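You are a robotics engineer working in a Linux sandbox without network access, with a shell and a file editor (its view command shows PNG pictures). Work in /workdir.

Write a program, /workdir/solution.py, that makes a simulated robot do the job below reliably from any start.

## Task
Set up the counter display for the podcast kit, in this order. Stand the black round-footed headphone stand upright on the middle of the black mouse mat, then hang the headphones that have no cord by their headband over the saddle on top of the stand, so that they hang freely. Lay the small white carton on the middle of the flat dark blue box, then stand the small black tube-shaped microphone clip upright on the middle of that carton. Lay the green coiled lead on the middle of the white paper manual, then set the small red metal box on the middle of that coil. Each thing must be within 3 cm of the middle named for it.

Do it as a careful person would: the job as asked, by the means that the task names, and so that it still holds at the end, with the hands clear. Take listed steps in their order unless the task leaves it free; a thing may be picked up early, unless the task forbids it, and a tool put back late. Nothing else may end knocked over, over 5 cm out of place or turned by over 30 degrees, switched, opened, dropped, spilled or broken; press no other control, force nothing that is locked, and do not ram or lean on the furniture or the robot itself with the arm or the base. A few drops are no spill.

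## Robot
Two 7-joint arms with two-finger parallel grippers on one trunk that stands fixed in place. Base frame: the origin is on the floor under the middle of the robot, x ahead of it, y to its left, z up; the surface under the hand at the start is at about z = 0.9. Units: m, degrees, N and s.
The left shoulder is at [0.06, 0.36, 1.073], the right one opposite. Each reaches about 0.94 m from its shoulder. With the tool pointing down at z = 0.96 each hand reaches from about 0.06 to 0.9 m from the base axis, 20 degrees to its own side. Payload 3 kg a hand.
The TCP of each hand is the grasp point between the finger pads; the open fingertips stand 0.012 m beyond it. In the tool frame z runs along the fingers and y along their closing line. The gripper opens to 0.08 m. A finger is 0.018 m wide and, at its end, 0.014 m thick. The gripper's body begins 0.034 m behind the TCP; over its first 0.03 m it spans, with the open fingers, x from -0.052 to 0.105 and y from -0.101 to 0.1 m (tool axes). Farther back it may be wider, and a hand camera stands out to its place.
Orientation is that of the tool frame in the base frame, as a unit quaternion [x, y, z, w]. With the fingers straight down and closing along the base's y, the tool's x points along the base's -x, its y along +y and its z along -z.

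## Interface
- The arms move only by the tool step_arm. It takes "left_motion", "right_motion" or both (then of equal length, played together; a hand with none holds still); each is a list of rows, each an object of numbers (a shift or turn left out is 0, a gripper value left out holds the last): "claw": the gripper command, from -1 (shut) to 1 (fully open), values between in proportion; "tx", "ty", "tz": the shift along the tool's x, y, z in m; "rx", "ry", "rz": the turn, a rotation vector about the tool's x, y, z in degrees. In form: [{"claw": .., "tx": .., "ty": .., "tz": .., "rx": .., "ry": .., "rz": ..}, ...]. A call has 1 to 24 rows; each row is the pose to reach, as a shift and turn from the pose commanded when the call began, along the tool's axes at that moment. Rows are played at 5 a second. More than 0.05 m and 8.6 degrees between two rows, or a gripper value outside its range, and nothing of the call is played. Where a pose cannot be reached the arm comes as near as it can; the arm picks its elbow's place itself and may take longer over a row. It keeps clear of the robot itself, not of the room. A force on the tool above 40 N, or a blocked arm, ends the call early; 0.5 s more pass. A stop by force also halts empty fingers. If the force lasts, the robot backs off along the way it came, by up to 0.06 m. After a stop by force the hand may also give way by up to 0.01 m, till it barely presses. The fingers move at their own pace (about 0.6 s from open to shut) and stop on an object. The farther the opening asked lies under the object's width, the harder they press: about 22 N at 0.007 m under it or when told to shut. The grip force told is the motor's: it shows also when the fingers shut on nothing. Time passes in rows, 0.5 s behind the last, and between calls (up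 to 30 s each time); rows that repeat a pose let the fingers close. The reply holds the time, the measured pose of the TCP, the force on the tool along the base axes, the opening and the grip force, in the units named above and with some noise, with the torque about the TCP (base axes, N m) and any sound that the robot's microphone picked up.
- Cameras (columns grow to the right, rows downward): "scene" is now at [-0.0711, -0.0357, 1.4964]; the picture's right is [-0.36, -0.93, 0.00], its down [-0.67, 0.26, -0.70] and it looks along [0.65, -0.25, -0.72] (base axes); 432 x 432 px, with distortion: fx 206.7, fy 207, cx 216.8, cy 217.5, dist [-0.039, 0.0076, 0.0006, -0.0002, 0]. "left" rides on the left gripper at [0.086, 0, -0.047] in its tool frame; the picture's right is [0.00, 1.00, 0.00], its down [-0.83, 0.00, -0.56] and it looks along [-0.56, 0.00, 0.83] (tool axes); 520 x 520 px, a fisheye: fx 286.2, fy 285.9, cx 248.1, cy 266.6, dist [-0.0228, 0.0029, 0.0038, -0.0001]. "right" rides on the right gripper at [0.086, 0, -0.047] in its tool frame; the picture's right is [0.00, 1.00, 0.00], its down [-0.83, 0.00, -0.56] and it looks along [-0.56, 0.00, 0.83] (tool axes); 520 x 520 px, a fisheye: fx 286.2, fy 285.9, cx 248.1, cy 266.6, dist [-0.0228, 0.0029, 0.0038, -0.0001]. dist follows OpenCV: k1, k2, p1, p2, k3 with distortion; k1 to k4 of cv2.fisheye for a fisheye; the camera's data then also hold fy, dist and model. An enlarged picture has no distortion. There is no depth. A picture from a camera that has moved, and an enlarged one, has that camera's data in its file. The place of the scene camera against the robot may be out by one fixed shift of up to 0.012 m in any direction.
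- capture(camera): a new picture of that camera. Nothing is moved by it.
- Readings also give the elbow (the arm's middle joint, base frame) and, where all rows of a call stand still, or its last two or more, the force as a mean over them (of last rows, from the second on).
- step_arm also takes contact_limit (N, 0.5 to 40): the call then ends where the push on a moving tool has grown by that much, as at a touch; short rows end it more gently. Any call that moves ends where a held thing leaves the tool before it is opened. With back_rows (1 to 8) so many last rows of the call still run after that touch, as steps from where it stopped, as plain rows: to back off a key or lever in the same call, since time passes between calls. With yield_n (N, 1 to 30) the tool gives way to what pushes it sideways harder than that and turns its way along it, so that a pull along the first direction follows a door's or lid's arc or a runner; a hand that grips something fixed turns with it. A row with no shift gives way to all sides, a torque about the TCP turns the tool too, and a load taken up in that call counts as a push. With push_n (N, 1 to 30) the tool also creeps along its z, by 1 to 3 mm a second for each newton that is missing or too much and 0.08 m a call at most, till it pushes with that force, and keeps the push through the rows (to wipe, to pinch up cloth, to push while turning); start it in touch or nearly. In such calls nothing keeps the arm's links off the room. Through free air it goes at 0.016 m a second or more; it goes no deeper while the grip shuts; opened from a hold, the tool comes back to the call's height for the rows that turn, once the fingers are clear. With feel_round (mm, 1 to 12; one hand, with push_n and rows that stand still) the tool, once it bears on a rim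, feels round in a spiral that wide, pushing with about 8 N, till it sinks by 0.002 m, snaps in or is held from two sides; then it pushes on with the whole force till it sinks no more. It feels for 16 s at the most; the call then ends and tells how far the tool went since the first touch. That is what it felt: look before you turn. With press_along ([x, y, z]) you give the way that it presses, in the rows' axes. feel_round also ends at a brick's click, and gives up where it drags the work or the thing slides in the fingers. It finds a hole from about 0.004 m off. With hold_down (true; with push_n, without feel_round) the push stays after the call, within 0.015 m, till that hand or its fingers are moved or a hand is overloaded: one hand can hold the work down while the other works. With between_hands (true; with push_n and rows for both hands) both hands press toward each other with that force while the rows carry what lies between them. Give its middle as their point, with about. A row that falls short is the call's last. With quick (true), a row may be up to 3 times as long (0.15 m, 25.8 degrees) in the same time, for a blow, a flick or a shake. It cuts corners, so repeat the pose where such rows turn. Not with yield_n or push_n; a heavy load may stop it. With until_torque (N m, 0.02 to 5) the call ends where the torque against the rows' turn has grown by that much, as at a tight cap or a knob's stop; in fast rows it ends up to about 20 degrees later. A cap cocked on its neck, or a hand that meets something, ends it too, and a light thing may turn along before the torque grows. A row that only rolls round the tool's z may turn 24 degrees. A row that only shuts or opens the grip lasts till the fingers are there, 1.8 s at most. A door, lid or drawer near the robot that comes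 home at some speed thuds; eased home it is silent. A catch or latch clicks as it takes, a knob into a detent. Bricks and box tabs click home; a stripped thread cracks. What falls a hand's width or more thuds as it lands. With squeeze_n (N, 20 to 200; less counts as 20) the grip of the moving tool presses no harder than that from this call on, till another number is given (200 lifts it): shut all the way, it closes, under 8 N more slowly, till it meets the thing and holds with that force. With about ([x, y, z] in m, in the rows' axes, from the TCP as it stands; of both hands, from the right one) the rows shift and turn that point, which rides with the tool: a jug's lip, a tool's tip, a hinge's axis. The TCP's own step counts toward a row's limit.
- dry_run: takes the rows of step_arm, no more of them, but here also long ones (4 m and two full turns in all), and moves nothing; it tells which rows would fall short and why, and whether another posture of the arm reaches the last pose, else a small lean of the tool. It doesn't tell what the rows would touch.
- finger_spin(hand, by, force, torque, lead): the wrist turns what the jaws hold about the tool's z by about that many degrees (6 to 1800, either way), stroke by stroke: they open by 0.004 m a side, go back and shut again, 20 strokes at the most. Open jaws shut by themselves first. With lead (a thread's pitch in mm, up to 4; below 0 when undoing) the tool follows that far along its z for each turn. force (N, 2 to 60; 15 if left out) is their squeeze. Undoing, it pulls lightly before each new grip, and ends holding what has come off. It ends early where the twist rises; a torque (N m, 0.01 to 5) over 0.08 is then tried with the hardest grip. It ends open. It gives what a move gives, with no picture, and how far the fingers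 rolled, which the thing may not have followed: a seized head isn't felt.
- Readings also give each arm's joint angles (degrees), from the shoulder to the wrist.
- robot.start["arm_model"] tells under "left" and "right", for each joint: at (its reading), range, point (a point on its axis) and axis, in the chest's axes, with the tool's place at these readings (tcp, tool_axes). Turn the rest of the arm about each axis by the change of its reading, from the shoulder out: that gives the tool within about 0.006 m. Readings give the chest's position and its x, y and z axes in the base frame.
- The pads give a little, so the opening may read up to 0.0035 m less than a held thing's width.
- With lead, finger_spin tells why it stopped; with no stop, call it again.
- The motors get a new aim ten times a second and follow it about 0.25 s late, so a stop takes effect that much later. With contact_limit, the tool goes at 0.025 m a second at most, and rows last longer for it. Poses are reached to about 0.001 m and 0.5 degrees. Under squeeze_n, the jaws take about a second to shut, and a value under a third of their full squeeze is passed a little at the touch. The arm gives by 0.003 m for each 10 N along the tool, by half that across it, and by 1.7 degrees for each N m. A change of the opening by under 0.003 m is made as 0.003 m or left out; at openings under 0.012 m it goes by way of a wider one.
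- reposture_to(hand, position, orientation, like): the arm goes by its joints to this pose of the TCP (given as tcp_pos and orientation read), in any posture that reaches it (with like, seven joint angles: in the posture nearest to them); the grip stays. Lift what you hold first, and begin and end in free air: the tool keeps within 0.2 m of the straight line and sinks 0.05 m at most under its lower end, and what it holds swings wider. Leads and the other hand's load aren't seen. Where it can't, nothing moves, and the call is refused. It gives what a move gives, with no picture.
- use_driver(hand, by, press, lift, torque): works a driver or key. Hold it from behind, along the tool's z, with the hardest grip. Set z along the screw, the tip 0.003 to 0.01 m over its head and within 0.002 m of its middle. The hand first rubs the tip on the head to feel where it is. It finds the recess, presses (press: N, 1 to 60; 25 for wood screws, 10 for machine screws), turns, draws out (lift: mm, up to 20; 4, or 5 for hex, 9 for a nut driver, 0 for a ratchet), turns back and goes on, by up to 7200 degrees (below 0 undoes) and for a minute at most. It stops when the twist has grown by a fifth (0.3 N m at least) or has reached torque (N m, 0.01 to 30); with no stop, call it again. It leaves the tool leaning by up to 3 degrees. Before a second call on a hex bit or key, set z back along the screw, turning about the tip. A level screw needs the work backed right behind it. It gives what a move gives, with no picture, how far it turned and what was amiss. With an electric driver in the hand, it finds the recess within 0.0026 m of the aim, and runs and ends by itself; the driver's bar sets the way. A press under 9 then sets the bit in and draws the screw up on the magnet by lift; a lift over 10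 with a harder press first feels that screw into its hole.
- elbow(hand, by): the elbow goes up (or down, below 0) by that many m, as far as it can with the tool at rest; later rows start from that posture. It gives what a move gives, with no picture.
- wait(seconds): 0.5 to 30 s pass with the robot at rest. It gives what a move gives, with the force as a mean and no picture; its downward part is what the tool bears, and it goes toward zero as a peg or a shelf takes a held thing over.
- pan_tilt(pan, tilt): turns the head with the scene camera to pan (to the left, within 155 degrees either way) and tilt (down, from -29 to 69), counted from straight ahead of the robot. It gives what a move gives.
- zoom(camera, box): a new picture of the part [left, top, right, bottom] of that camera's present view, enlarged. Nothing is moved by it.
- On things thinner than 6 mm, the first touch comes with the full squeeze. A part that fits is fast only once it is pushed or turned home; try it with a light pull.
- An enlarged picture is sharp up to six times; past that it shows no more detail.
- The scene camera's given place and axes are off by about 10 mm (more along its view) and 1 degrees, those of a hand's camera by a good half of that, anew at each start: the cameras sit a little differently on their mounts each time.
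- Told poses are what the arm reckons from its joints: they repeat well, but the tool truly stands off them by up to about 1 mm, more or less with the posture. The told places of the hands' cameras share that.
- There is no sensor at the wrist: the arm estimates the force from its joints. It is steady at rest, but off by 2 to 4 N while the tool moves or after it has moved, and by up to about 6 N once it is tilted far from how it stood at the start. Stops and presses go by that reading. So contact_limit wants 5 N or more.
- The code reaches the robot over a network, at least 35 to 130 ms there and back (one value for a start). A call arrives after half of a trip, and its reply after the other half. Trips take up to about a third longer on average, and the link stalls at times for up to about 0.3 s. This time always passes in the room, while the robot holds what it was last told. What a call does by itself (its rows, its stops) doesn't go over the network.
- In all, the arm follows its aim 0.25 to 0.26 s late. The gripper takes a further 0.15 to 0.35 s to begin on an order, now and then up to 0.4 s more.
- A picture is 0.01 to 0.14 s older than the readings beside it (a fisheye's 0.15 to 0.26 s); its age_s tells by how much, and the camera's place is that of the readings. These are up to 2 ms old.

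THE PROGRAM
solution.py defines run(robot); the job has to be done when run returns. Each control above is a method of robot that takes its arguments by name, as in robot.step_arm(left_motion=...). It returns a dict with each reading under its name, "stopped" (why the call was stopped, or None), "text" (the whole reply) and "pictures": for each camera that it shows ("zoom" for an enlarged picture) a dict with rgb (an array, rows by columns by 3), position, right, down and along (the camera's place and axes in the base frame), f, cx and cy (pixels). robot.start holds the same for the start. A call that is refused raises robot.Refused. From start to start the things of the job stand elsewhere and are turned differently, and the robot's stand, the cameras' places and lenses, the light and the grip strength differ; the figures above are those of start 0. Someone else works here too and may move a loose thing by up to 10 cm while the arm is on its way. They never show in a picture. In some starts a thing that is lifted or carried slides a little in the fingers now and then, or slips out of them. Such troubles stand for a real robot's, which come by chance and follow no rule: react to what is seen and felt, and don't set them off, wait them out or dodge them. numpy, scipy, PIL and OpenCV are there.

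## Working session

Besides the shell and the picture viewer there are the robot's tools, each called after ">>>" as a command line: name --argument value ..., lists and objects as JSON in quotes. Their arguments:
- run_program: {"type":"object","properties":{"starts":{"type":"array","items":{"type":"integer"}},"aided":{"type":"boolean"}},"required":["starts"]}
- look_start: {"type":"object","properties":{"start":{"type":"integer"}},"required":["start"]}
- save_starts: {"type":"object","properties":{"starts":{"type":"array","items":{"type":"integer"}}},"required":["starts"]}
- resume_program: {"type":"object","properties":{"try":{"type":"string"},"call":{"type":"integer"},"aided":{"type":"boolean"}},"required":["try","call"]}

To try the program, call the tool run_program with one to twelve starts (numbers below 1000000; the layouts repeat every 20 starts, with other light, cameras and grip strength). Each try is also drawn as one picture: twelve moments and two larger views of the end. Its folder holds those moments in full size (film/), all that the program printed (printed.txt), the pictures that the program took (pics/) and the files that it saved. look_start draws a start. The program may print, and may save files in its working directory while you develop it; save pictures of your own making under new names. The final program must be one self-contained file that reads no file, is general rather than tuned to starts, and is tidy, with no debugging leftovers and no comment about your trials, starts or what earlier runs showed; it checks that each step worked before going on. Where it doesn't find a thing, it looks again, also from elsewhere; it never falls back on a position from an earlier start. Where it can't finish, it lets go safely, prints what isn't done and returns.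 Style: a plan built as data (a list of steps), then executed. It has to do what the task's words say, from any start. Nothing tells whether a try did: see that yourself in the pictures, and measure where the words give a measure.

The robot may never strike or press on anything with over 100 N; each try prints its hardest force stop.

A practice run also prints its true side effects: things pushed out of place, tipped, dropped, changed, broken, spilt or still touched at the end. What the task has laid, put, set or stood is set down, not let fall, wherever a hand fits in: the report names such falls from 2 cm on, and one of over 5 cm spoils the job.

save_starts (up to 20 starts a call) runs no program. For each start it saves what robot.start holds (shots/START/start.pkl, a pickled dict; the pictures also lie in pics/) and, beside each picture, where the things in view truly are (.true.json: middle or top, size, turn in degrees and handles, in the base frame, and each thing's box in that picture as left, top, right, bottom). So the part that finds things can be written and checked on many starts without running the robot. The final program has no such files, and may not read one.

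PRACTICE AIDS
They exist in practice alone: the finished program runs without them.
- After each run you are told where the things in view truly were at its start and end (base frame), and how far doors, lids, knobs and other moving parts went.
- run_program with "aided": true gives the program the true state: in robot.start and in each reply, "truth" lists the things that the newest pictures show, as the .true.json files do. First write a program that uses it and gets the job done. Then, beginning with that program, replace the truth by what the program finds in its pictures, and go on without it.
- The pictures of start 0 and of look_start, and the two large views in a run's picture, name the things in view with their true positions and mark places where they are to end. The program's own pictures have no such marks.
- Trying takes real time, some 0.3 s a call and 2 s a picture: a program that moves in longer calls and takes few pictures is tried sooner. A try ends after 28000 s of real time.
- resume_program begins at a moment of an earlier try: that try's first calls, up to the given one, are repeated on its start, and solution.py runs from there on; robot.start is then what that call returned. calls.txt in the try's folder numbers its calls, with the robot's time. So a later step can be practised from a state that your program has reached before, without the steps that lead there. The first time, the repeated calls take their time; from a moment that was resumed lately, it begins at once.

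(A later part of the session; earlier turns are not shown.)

```bash
cd /workdir; ls -la . dev dev/parts runs; wc -l dev/parts/*; cat dev/build.py
```

```text
.:
total 40
drwxr-xr-x  8 agent agent 4096 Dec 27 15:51 .
drwxr-xr-x 22 root  root  4096 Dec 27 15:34 ..
drwxr-xr-x  3 agent agent 4096 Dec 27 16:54 dev
drwxr-xr-x  2 agent agent 4096 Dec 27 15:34 pics
drwxr-xr-x  9 agent agent 4096 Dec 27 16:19 runs
drwxr-xr-x 42 agent agent 4096 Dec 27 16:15 shots
-rw-r--r--  1 agent agent 5900 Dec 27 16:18 solution.py
drwxr-xr-x  3 agent agent 4096 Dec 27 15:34 start0
drwxr-xr-x  2 agent agent 4096 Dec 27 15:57 view

dev:
total 176
drwxr-xr-x 3 agent agent  4096 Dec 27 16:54 .
drwxr-xr-x 8 agent agent  4096 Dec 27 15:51 ..
-rw-r--r-- 1 agent agent   389 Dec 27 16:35 build.py
-rw-r--r-- 1 agent agent  1175 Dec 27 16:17 col.py
-rw-r--r-- 1 agent agent  1292 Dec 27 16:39 common.py
-rw-r--r-- 1 agent agent  1072 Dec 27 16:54 draw.py
-rw-r--r-- 1 agent agent   798 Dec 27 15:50 e1.py
-rw-r--r-- 1 agent agent  1360 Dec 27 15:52 e2.py
-rw-r--r-- 1 agent agent   912 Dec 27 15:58 e3.py
-rw-r--r-- 1 agent agent   637 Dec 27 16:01 e4.py
-rw-r--r-- 1 agent agent  2421 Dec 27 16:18 e5.py
-rw-r--r-- 1 agent agent  3479 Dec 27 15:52 explib.py
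-rw-r--r-- 1 agent agent  1981 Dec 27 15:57 geo.py
-rw-r--r-- 1 agent agent  1151 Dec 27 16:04 kin.py
-rw-r--r-- 1 agent agent   685 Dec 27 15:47 montage.py
-rw-r--r-- 1 agent agent  2101 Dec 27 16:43 mounts12.pkl
drwxr-xr-x 2 agent agent  4096 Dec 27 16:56 parts
-rw-r--r-- 1 agent agent  1491 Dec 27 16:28 shape0.py
-rw-r--r-- 1 agent agent 67766 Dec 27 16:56 sol.py
-rw-r--r-- 1 agent agent  1157 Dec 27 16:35 t_arm.py
-rw-r--r-- 1 agent agent  1555 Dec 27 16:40 t_bias.py
-rw-r--r-- 1 agent agent  1767 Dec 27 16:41 t_close.py
-rw-r--r-- 1 agent agent   720 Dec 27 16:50 t_edge.py
-rw-r--r-- 1 agent agent  1976 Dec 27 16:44 t_find.py
-rw-r--r-- 1 agent agent  1868 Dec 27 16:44 t_pad.py
-rw-r--r-- 1 agent agent  1893 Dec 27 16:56 t_plan.py
-rw-r--r-- 1 agent agent  5330 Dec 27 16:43 t_shape.py

dev/parts:
total 88
drwxr-xr-x 2 agent agent  4096 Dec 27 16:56 .
drwxr-xr-x 3 agent agent  4096 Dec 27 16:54 ..
-rw-r--r-- 1 agent agent  8152 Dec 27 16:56 p1_geometry.py
-rw-r--r-- 1 agent agent 10886 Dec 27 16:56 p2_kit.py
-rw-r--r-- 1 agent agent 18074 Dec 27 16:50 p3_vision.py
-rw-r--r-- 1 agent agent  8810 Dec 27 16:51 p4_arm.py
-rw-r--r-- 1 agent agent 21042 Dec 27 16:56 p5_planner.py
-rw-r--r-- 1 agent agent   794 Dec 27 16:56 p7_plan.py

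runs:
total 36
drwxr-xr-x 9 agent agent 4096 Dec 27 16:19 .
drwxr-xr-x 8 agent agent 4096 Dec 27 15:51 ..
drwxr-xr-x 4 agent agent 4096 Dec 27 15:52 002_start0
drwxr-xr-x 4 agent agent 4096 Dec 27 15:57 003_start0
drwxr-xr-x 4 agent agent 4096 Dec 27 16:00 004_start0
drwxr-xr-x 4 agent agent 4096 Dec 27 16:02 005_start0
drwxr-xr-x 4 agent agent 4096 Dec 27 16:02 005_start13
drwxr-xr-x 4 agent agent 4096 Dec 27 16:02 005_start19
drwxr-xr-x 4 agent agent 4096 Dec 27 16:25 007_start0
  209 dev/parts/p1_geometry.py
  227 dev/parts/p2_kit.py
  333 dev/parts/p3_vision.py
  158 dev/parts/p4_arm.py
  421 dev/parts/p5_planner.py
   13 dev/parts/p7_plan.py
 1361 total
import glob,sys
def source(upto='p9'):
    return '\n\n'.join(open(f).read().rstrip('\n')+'\n' for f in sorted(glob.glob('/workdir/dev/parts/p*.py')) if f.split('/')[-1][:2]<=upto)
def module(upto='p9'):
    open('/workdir/dev/sol.py','w').write(source(upto))
    import importlib; sys.path.insert(0,'/workdir/dev'); importlib.invalidate_caches()
    return importlib.import_module('sol')
```

```bash
cd /workdir/dev/parts; cat p1_geometry.py p2_kit.py
```

```text
"""Sets up the counter display for the podcast kit.

The job is the list PLAN at the end of this file. Every thing is known by a simple solid model and
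a colour; its pose is found by fitting the model's outline to pictures. Every transfer is planned
against these models, looked at from close by, made by touch, and checked before the next one.
Units are metres and degrees; a pose is a 4 x 4 matrix in the robot's base frame.
"""
import contextlib
import functools
import itertools
import time
from dataclasses import dataclass, field

import cv2
import numpy as np
from scipy.spatial.distance import cdist
from scipy.spatial.transform import Rotation

# ------------------------------------------------------------------------------------------------
# Geometry
# ------------------------------------------------------------------------------------------------


def shift(x=0.0, y=0.0, z=0.0):
    pose = np.eye(4)
    pose[:3, 3] = x, y, z
    return pose


def turn(axis, degrees):
    i, j = {"x": (1, 2), "y": (2, 0), "z": (0, 1)}[axis]
    cos, sin = np.cos(np.radians(degrees)), np.sin(np.radians(degrees))
    pose = np.eye(4)
    pose[[i, i, j, j], [i, j, i, j]] = cos, -sin, sin, cos
    return pose


def moved(pose, by):
    """The pose shifted along the base axes."""
    result = pose.copy()
    result[..., :3, 3] += by
    return result


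def inverse(pose):
    return np.linalg.inv(pose)


def carry(pose, points):
    """Points (n, 3) taken through one pose or through an array of poses."""
    return points @ np.swapaxes(pose[..., :3, :3], -1, -2) + pose[..., None, :3, 3]


def length(vectors):
    return np.sqrt(np.einsum("...i,...i->...", vectors, vectors))


def unit(vectors):
    return vectors / np.maximum(length(vectors), 1e-12)[..., None]


def rotation_vector(matrices):
    flat = Rotation.from_matrix(matrices.reshape(-1, 3, 3)).as_rotvec()
    return flat.reshape(matrices.shape[:-1])


def rotation_matrix(vectors):
    return Rotation.from_rotvec(vectors.reshape(-1, 3)).as_matrix().reshape(vectors.shape + (3,))


def between(start, end, share):
    """The pose that lies this share of the way from start to end."""
    swing = rotation_vector(np.swapaxes(start[..., :3, :3], -1, -2) @ end[..., :3, :3])
    result = start + (end - start) * share
    result[..., :3, :3] = start[..., :3, :3] @ rotation_matrix(swing * share)
    return result


def gap(start, end):
    """Distance and angle between two poses."""
    trace = np.einsum("...ij,...ij->...", start[..., :3, :3], end[..., :3, :3])
    return (length(end[..., :3, 3] - start[..., :3, 3]),
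            np.degrees(np.arccos(np.clip((trace - 1) / 2, -1, 1))))


def heading(pose):
    return np.degrees(np.arctan2(pose[1, 0], pose[0, 0]))


def tilt(pose):
    return np.degrees(np.arccos(np.clip(pose[2, 2], -1, 1)))


def ramp(values, zero, one):
    return np.clip((values - zero) / (one - zero), 0, 1)


class Part:
    """A box or a cylinder (about its z axis), centred on its frame."""

    def __init__(self, size, frame, is_round=False):
        self.half, self.frame, self.is_round = np.array(size) / 2, frame, is_round
        self.back = inverse(frame)
        sides = (24 if size[0] > 0.03 else 12) if is_round else 4
        angles = (np.arange(sides) + 0.5) * 2 * np.pi / sides
        ring = np.c_[np.cos(angles), np.sin(angles), np.zeros(sides)] * self.half
        ring *= 1 if is_round else np.sqrt(2)
        up = np.array([0, 0, 1.0])
        following = np.roll(ring, -1, 0)
        walls = unit(np.cross(following - ring, up))
        rise = up * self.half[2]
        self.edges = []
        for a, b, wall, before in zip(ring, following, walls, np.roll(walls, 1, 0)):
            self.edges += [(a + rise, b + rise, wall, up), (a - rise, b - rise, wall, -up),
                           (a - rise, a + rise, wall, before)]
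        self.normals = np.vstack([walls, up, -up]) @ frame[:3, :3].T
        self.offsets = (np.r_[(walls * ring).sum(1), self.half[2], self.half[2]]
                        + self.normals @ frame[:3, 3])

    def distance(self, points):
        local = np.abs(carry(self.back, points))
        if self.is_round:
            beyond = np.c_[np.hypot(local[:, 0], local[:, 1]), local[:, 2]] - self.half[1:]
        else:
            beyond = local - self.half
        return length(np.maximum(beyond, 0)) + np.minimum(beyond.max(1), 0)

    def depth(self, origin, rays):
        """How far each ray runs before it enters this part; infinite where it misses."""
        slope = self.normals @ rays.T
        slope[slope == 0] = 1e-12
        reach = (self.offsets - self.normals @ origin)[:, None] / slope
        enter = np.where(slope < 0, reach, 0).max(0)
        leave = np.where(slope > 0, reach, np.inf).min(0)
        return np.where(enter < leave, enter, np.inf)


def block(size, centre, axis="z", degrees=0.0):
    return Part(size, shift(*centre) @ turn(axis, degrees))


def drum(diameter, height, centre, along="z"):
    axis = {"x": turn("y", 90), "y": turn("x", 90), "z": np.eye(4)}[along]
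    return Part((diameter, diameter, height), shift(*centre) @ axis, is_round=True)


def span(low, high):
    """A box given by two opposite corners."""
    low, high = np.array(low, float), np.array(high, float)
    return block(np.abs(high - low), (low + high) / 2)


def rod(start, end, diameter):
    way = np.subtract(end, start)
    frame = (shift(*np.add(start, way / 2)) @ turn("z", np.degrees(np.arctan2(way[1], way[0])))
             @ turn("y", np.degrees(np.arccos(unit(way)[2]))))
    return Part((diameter, diameter, length(way)), frame, is_round=True)


class Solid:
    """A rigid union of parts, with sample points along their edges."""

    def __init__(self, parts, spacing=0.005):
        self.parts = parts
        samples, corners = [], []
        for part in parts:
            axes, origin = part.frame[:3, :3], part.frame[:3, 3]
            for a, b, first, second in part.edges:
                count = max(1, round(length(b - a) / spacing))
                corners += [axes @ a + origin, axes @ b + origin]
                rest = [axes @ unit(b - a), axes @ first, axes @ second]
                samples += [[axes @ (a + (b - a) * (i + 0.5) / count) + origin] + rest
                            for i in range(count)]
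        self.points, self.tangents, self.first, self.second = np.swapaxes(samples, 0, 1)
        self.corners = np.array(corners)
        low, high = self.corners.min(0), self.corners.max(0)
        self.centre, self.half = (low + high) / 2, (high - low) / 2
        self.radius = length(self.corners - self.centre).max()
        self.skin = thinned(np.vstack([self.corners, self.points]), 0.012)

    def distance(self, points, exact_within=0.05):
        """Signed distance of points from the solid; only a lower bound where they are far off."""
        result = length(np.maximum(np.abs(points - self.centre) - self.half, 0))
        near = result < exact_within
        if near.any():
            result[near] = np.min([part.distance(points[near]) for part in self.parts], 0)
        return result

    def gaps_to(self, other, poses, exact_within):
        """The gaps to another solid when this one stands at each of the poses in its frame."""
        sides = ((other, carry(poses, self.skin)), (self, carry(inverse(poses), other.skin)))
        return np.min([solid.distance(points.reshape(-1, 3), exact_within).reshape(len(poses), -1).min(1)
                       for solid, points in sides], 0)

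    def depth(self, pose, origin, rays):
        """How far rays of the base frame run before they meet the solid at this pose."""
        origin, rays = (origin - pose[:3, 3]) @ pose[:3, :3], rays @ pose[:3, :3]
        result = np.full(len(rays), np.inf)
        near = length(np.cross(self.centre - origin, rays)) < self.radius
        if near.any():
            result[near] = np.min([part.depth(origin, rays[near]) for part in self.parts], 0)
        return result


def thinned(points, cell):
    """One of the points for each cell of a grid, the earliest."""
    return points[np.unique(np.floor(points / cell), axis=0, return_index=True)[1]]


# ------------------------------------------------------------------------------------------------
# The things and the room
# ------------------------------------------------------------------------------------------------

COUNTER_TOP = 0.9
COUNTER_DEPTH = 0.65
WALL_TOP = 1.315
FULL_OPENING = 0.08
POINTING_DOWN = turn("y", 180)
UPRIGHT = np.eye(4)


@dataclass
class Grip:
    """A way to hold a thing: the tool in the thing's frame, and the jaws' width and opening."""
    tool: np.ndarray
    width: float
    opening: float
    cost: float
    fits: bool = None


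def pinches(point, closing, width, opening, cost=0.0, cants=(0,)):
    """The grips at a point that close along a line (or canted against it), from all sides of it."""
    across = unit(np.array(closing, float))
    along = unit(np.cross(across, np.cross(across, [0, 0, 1] if abs(across[2]) < 0.9 else [0, 1, 0])))
    tool = shift(*point)
    tool[:3, :3] = np.c_[np.cross(across, along), across, along]
    return [Grip(tool @ turn("z", flip) @ turn("y", lean) @ turn("x", cant), width, opening,
                 cost + abs(cant) / 6)
            for flip in (0, 180) for lean in range(0, 360, 15) for cant in cants]


class Kind:
    """What is known beforehand of a thing.

    looks: its parts by colour, the chief colour first; symmetry: the turn about its upright axis
    that leaves it unchanged; fallen: the other ways in which it can rest; roughness: how loosely
    the model follows its outline; bevel: how far inside the model's its outline lies; give: how
    far it may lie off level, in degrees.
    """

    def __init__(self, looks, symmetry, grips=(), fallen=(), unseen=(), roughness=1.0, bevel=0.0005,
                 give=0.3):
        self.looks = {colour: Solid(parts) for colour, parts in looks.items()}
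        self.colour = next(iter(looks))
        self.solid = Solid(sum(looks.values(), []) + list(unseen))
        self.symmetry, self.grips, self.roughness, self.bevel = symmetry, list(grips), roughness, bevel
        self.height = self.solid.corners[:, 2].max()
        self.spread = np.array([0.02, 0.02, 0.0005 + 0.0015 * give, give, give, 15])
        self.rests = [UPRIGHT] + [self.grounded(rest) for rest in fallen]
        self.search_cell = float(np.clip(self.solid.radius / 15, 0.004, 0.007))
        self.search_reach = int((self.solid.radius + 0.02) / self.search_cell)
        self.templates = {}

    def grounded(self, rest):
        corners = carry(rest, self.solid.corners)
        return moved(rest, -np.r_[self.middle(rest)[:2], corners[:, 2].min()])

    def middle(self, pose):
        return carry(pose, self.solid.centre[None])[..., 0, :]

    def yaws(self, rest, step):
        return np.arange(0, self.symmetry if rest is UPRIGHT else 360, step)

    def slices(self, rest):
        """Level cuts through the thing's chief colour, as heights with templates to search by."""
        if id(rest) not in self.templates:
            look, cell = self.looks[self.colour], self.search_cell
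            top = carry(rest, look.corners)[:, 2].max()
            count = int(np.ceil(top / 0.04))
            steps = np.arange(-self.search_reach, self.search_reach + 1) * cell
            cuts = []
            for low in np.arange(count) * top / count:
                heights = np.arange(low + 0.001, low + top / count, 0.004)
                grid = np.stack(np.meshgrid(steps, steps, heights, indexing="ij"), -1)
                solid = look.distance(carry(inverse(rest), grid.reshape(-1, 3)), 0.005) < 0.002
                solid = solid.reshape(grid.shape[:3])
                if solid.any():
                    inside = solid.any(2).astype(np.float32)
                    away = cv2.distanceTransform(np.uint8(1 - inside), cv2.DIST_L2, 3) * cell
                    ring = ((away > 0.004) & (away < 0.02)).astype(np.float32)
                    cuts.append((np.average(heights, weights=solid.sum((0, 1))), np.sqrt(inside.sum()),
                                 inside / inside.sum() - ring / ring.sum()))
            total = 2 * sum(weight for _, weight, _ in cuts)
            self.templates[id(rest)] = [(height, cut * weight / total) for height, weight, cut in cuts]
        return self.templates[id(rest)]


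def stand_kind():
    parts = [drum(0.124, 0.009, (0, 0, 0.0045)), drum(0.01, 0.206, (0, 0.056, 0.111)),
             span((-0.013, -0.023, 0.2135), (0.013, 0.063, 0.221))]
    grips = pinches((0, 0.004, 0.217), (1, 0, 0), 0.026, 0.06)
    return Kind({"dark": parts}, 360, grips, bevel=0.0003)


def headphones_kind():
    underside = np.array([(0.014, 0.199), (0.042, 0.1865), (0.063, 0.1655), (0.072, 0.142)])
    dark, silver = [block((0.031, 0.0365, 0.009), (0, 0, 0.2035))], []
    for side in (-1, 1):
        for start, end in zip(underside, underside[1:]):
            way = unit(end - start)
            x, z = (start + end) / 2 + 0.0045 * np.array([-way[1], way[0]])
            slope = np.degrees(np.arctan2(-way[1], way[0]))
            dark.append(block((length(end - start) + 0.003, 0.0365, 0.009), (side * x, 0, z),
                              "y", side * slope))
        dark += [drum(0.095, 0.022, (side * 0.047, 0, 0.048), "x"),
                 block((0.007, 0.024, 0.04), (side * 0.08, 0, 0.092))]
        silver += [drum(0.092, 0.016, (side * 0.066, 0, 0.048), "x"),
                   drum(0.062, 0.011, (side * 0.0795, 0, 0.048), "x"),
                   block((0.011, 0.04, 0.04), (side * 0.083, 0, 0.13))]
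    grips = pinches((0, 0, 0.206), (0, 1, 0), 0.036, 0.065)
    return Kind({"dark": dark}, 180, grips, unseen=silver, roughness=1.3, bevel=0.001)


def clip_kind():
    parts = [drum(0.0225, 0.03, (0, 0, 0.015)), drum(0.0365, 0.04, (0, 0, 0.05))]
    grips = [grip for yaw in range(0, 180, 30)
             for grip in pinches((0, 0, 0.053), turn("z", yaw)[:3, 0], 0.037, 0.065)]
    return Kind({"dark": parts}, 1, grips)


def coil_kind():
    radii = np.array([0.054, 0.0625])
    angles = np.radians(np.arange(0, 361, 20) + 10)
    ring = np.c_[np.cos(angles), np.sin(angles)] * radii
    green, grips = [], []
    for start, end in zip(ring, ring[1:]):
        way = end - start
        green.append(block((length(way) + 0.002, 0.013, 0.024), (*(start + end) / 2, 0.015),
                           "z", np.degrees(np.arctan2(way[1], way[0]))))
    for degrees, cost in ((90, 0), (75, 0.2), (105, 0.2), (25, 1), (155, 1), (-28, 1), (-152, 1)):
        spot = turn("z", degrees)[:2, 0]
        grips += pinches((*spot * radii, 0.022), (*spot / radii, 0), 0.017, 0.025, cost, (0, -10, 10))
    dark, silver, cords = [], [], []
    for side in (-1, 1):
        dark += [block((0.021, 0.0125, 0.03), (side * 0.049, 0, 0.015)),
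                 drum(0.021, 0.033, (side * 0.0105, -0.0065, 0.015), "y")]
        silver.append(drum(0.017, 0.015, (side * 0.0105, 0.0175, 0.015), "y"))
        cords.append(span((side * 0.01, -0.05, 0.008), (side * 0.018, -0.022, 0.018)))
    return Kind({"green": green, "dark": dark, "white": silver}, 360, grips, unseen=cords,
                roughness=1.5, bevel=0.001)


def box_kind(colour, size, grips=(), bevel=0.0015, **more):
    return Kind({colour: [block(size, (0, 0, size[2] / 2))]}, 180, grips, bevel=bevel, **more)


def red_box_kind():
    grips = [grip for x, z, cost in ((0, 0.018, 0), (0, 0.025, 0.6), (-0.018, 0.021, 1), (0.018, 0.021, 1))
             for grip in pinches((x, 0, z), (0, 1, 0), 0.052, 0.072, cost, (0, -10, 10))]
    return box_kind("red", (0.08, 0.052, 0.024), grips)


def carton_kind():
    grips = [grip for y, cost in ((0, 0), (-0.015, 0.8), (0.015, 0.8))
             for grip in pinches((0, y, 0.047), (1, 0, 0), 0.07, FULL_OPENING, cost, (0, -8, 8))]
    return box_kind("white", (0.07, 0.16, 0.06), grips)


KINDS = {
    "blue box": box_kind("blue", (0.14, 0.2, 0.05)),
    "red box": red_box_kind(),
    "coil": coil_kind(),
    "manual": box_kind("white", (0.21, 0.15, 0.008), bevel=0.001, give=3),
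    "carton": carton_kind(),
    "mixer": box_kind("slate", (0.22, 0.22, 0.034), unseen=[block((0.19, 0.19, 0.02), (0, 0, 0.044))],
                      roughness=2),
    "headphones": headphones_kind(),
    "mat": box_kind("dark", (0.197, 0.165, 0.003), bevel=0.001),
    "stand": stand_kind(),
    "clip": clip_kind(),
}
OPEN_PADS = Kind({"dark": [span((-0.011, side * 0.0405, -0.0045), (0.007, side * 0.05, 0.011))
                           for side in (-1, 1)]}, 180, roughness=0.4, bevel=0)


@dataclass(eq=False)
class Thing:
    name: str
    kind: Kind
    pose: np.ndarray = None
    held_by: str = None


# The counter, its back wall with what is fixed to it, the flight case and the microphone boom, as
# they stand from the counter's front right corner; each with how far its place can be trusted.
ROOM = [(Solid(parts, spacing=0.5), trust) for trust, parts in (
    (8.0, [span((0, 0, 0.5), (COUNTER_DEPTH, 2.6, COUNTER_TOP))]),
    (1.5, [span((COUNTER_DEPTH, 0, 0.5), (0.9, 2.6, WALL_TOP))]),
    (1.0, [span((0.62, 0.08, 1.21), (0.7, 0.61, WALL_TOP)), span((0.56, 0.03, 1.16), (0.7, 0.17, 1.42))]),
    (0.8, [block((0.28, 0.17, 0.27), (-0.173, 0.176, 1.08), "z", 12)]),
    (1.0, [rod((-0.122, 1.572, 1.15), (-0.122, 1.572, 1.24), 0.035),
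           rod((-0.122, 1.59, 1.22), (-0.122, 1.852, 1.45), 0.035),
           rod((-0.122, 1.852, 1.45), (-0.122, 2.21, 1.28), 0.035)]))]


class World:
    """The things, and the room about the counter, placed by the counter's front right corner."""

    def __init__(self, front, right):
        self.front, self.right, self.back = front, right, front + COUNTER_DEPTH
        self.things = {name: Thing(name, kind) for name, kind in KINDS.items()}
        self.corner = shift(front, right, 0)

    def others(self, thing):
        return [other for other in self.things.values()
                if other is not thing and other.pose is not None]

    def bounds(self, margin=0.0):
        """The ranges of x and y on the counter in which things of the job are looked for."""
        return np.array([[self.front + margin, self.back - margin], [self.right + margin, 0.8]])

    def ends_on_counter(self, origin, rays):
        """Which rays end on the counter or on its back wall."""
        with np.errstate(divide="ignore", invalid="ignore"):
            top = origin + rays * ((COUNTER_TOP - origin[2]) / rays[:, 2])[:, None]
            wall = origin + rays * ((self.back - origin[0]) / rays[:, 0])[:, None]
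        on_top = ((rays[:, 2] < 0) & (top[:, 0] > self.front + 0.012) & (top[:, 0] < self.back)
                  & (top[:, 1] > self.right + 0.012))
        on_wall = ((rays[:, 0] > 0) & (wall[:, 2] > COUNTER_TOP) & (wall[:, 2] < WALL_TOP - 0.1)
                   & (wall[:, 1] > self.right + 0.012))
        return on_top | on_wall

    @staticmethod
    def levelled(thing):
        return shift(*thing.pose[:2, 3], COUNTER_TOP) @ turn("z", heading(thing.pose))
```

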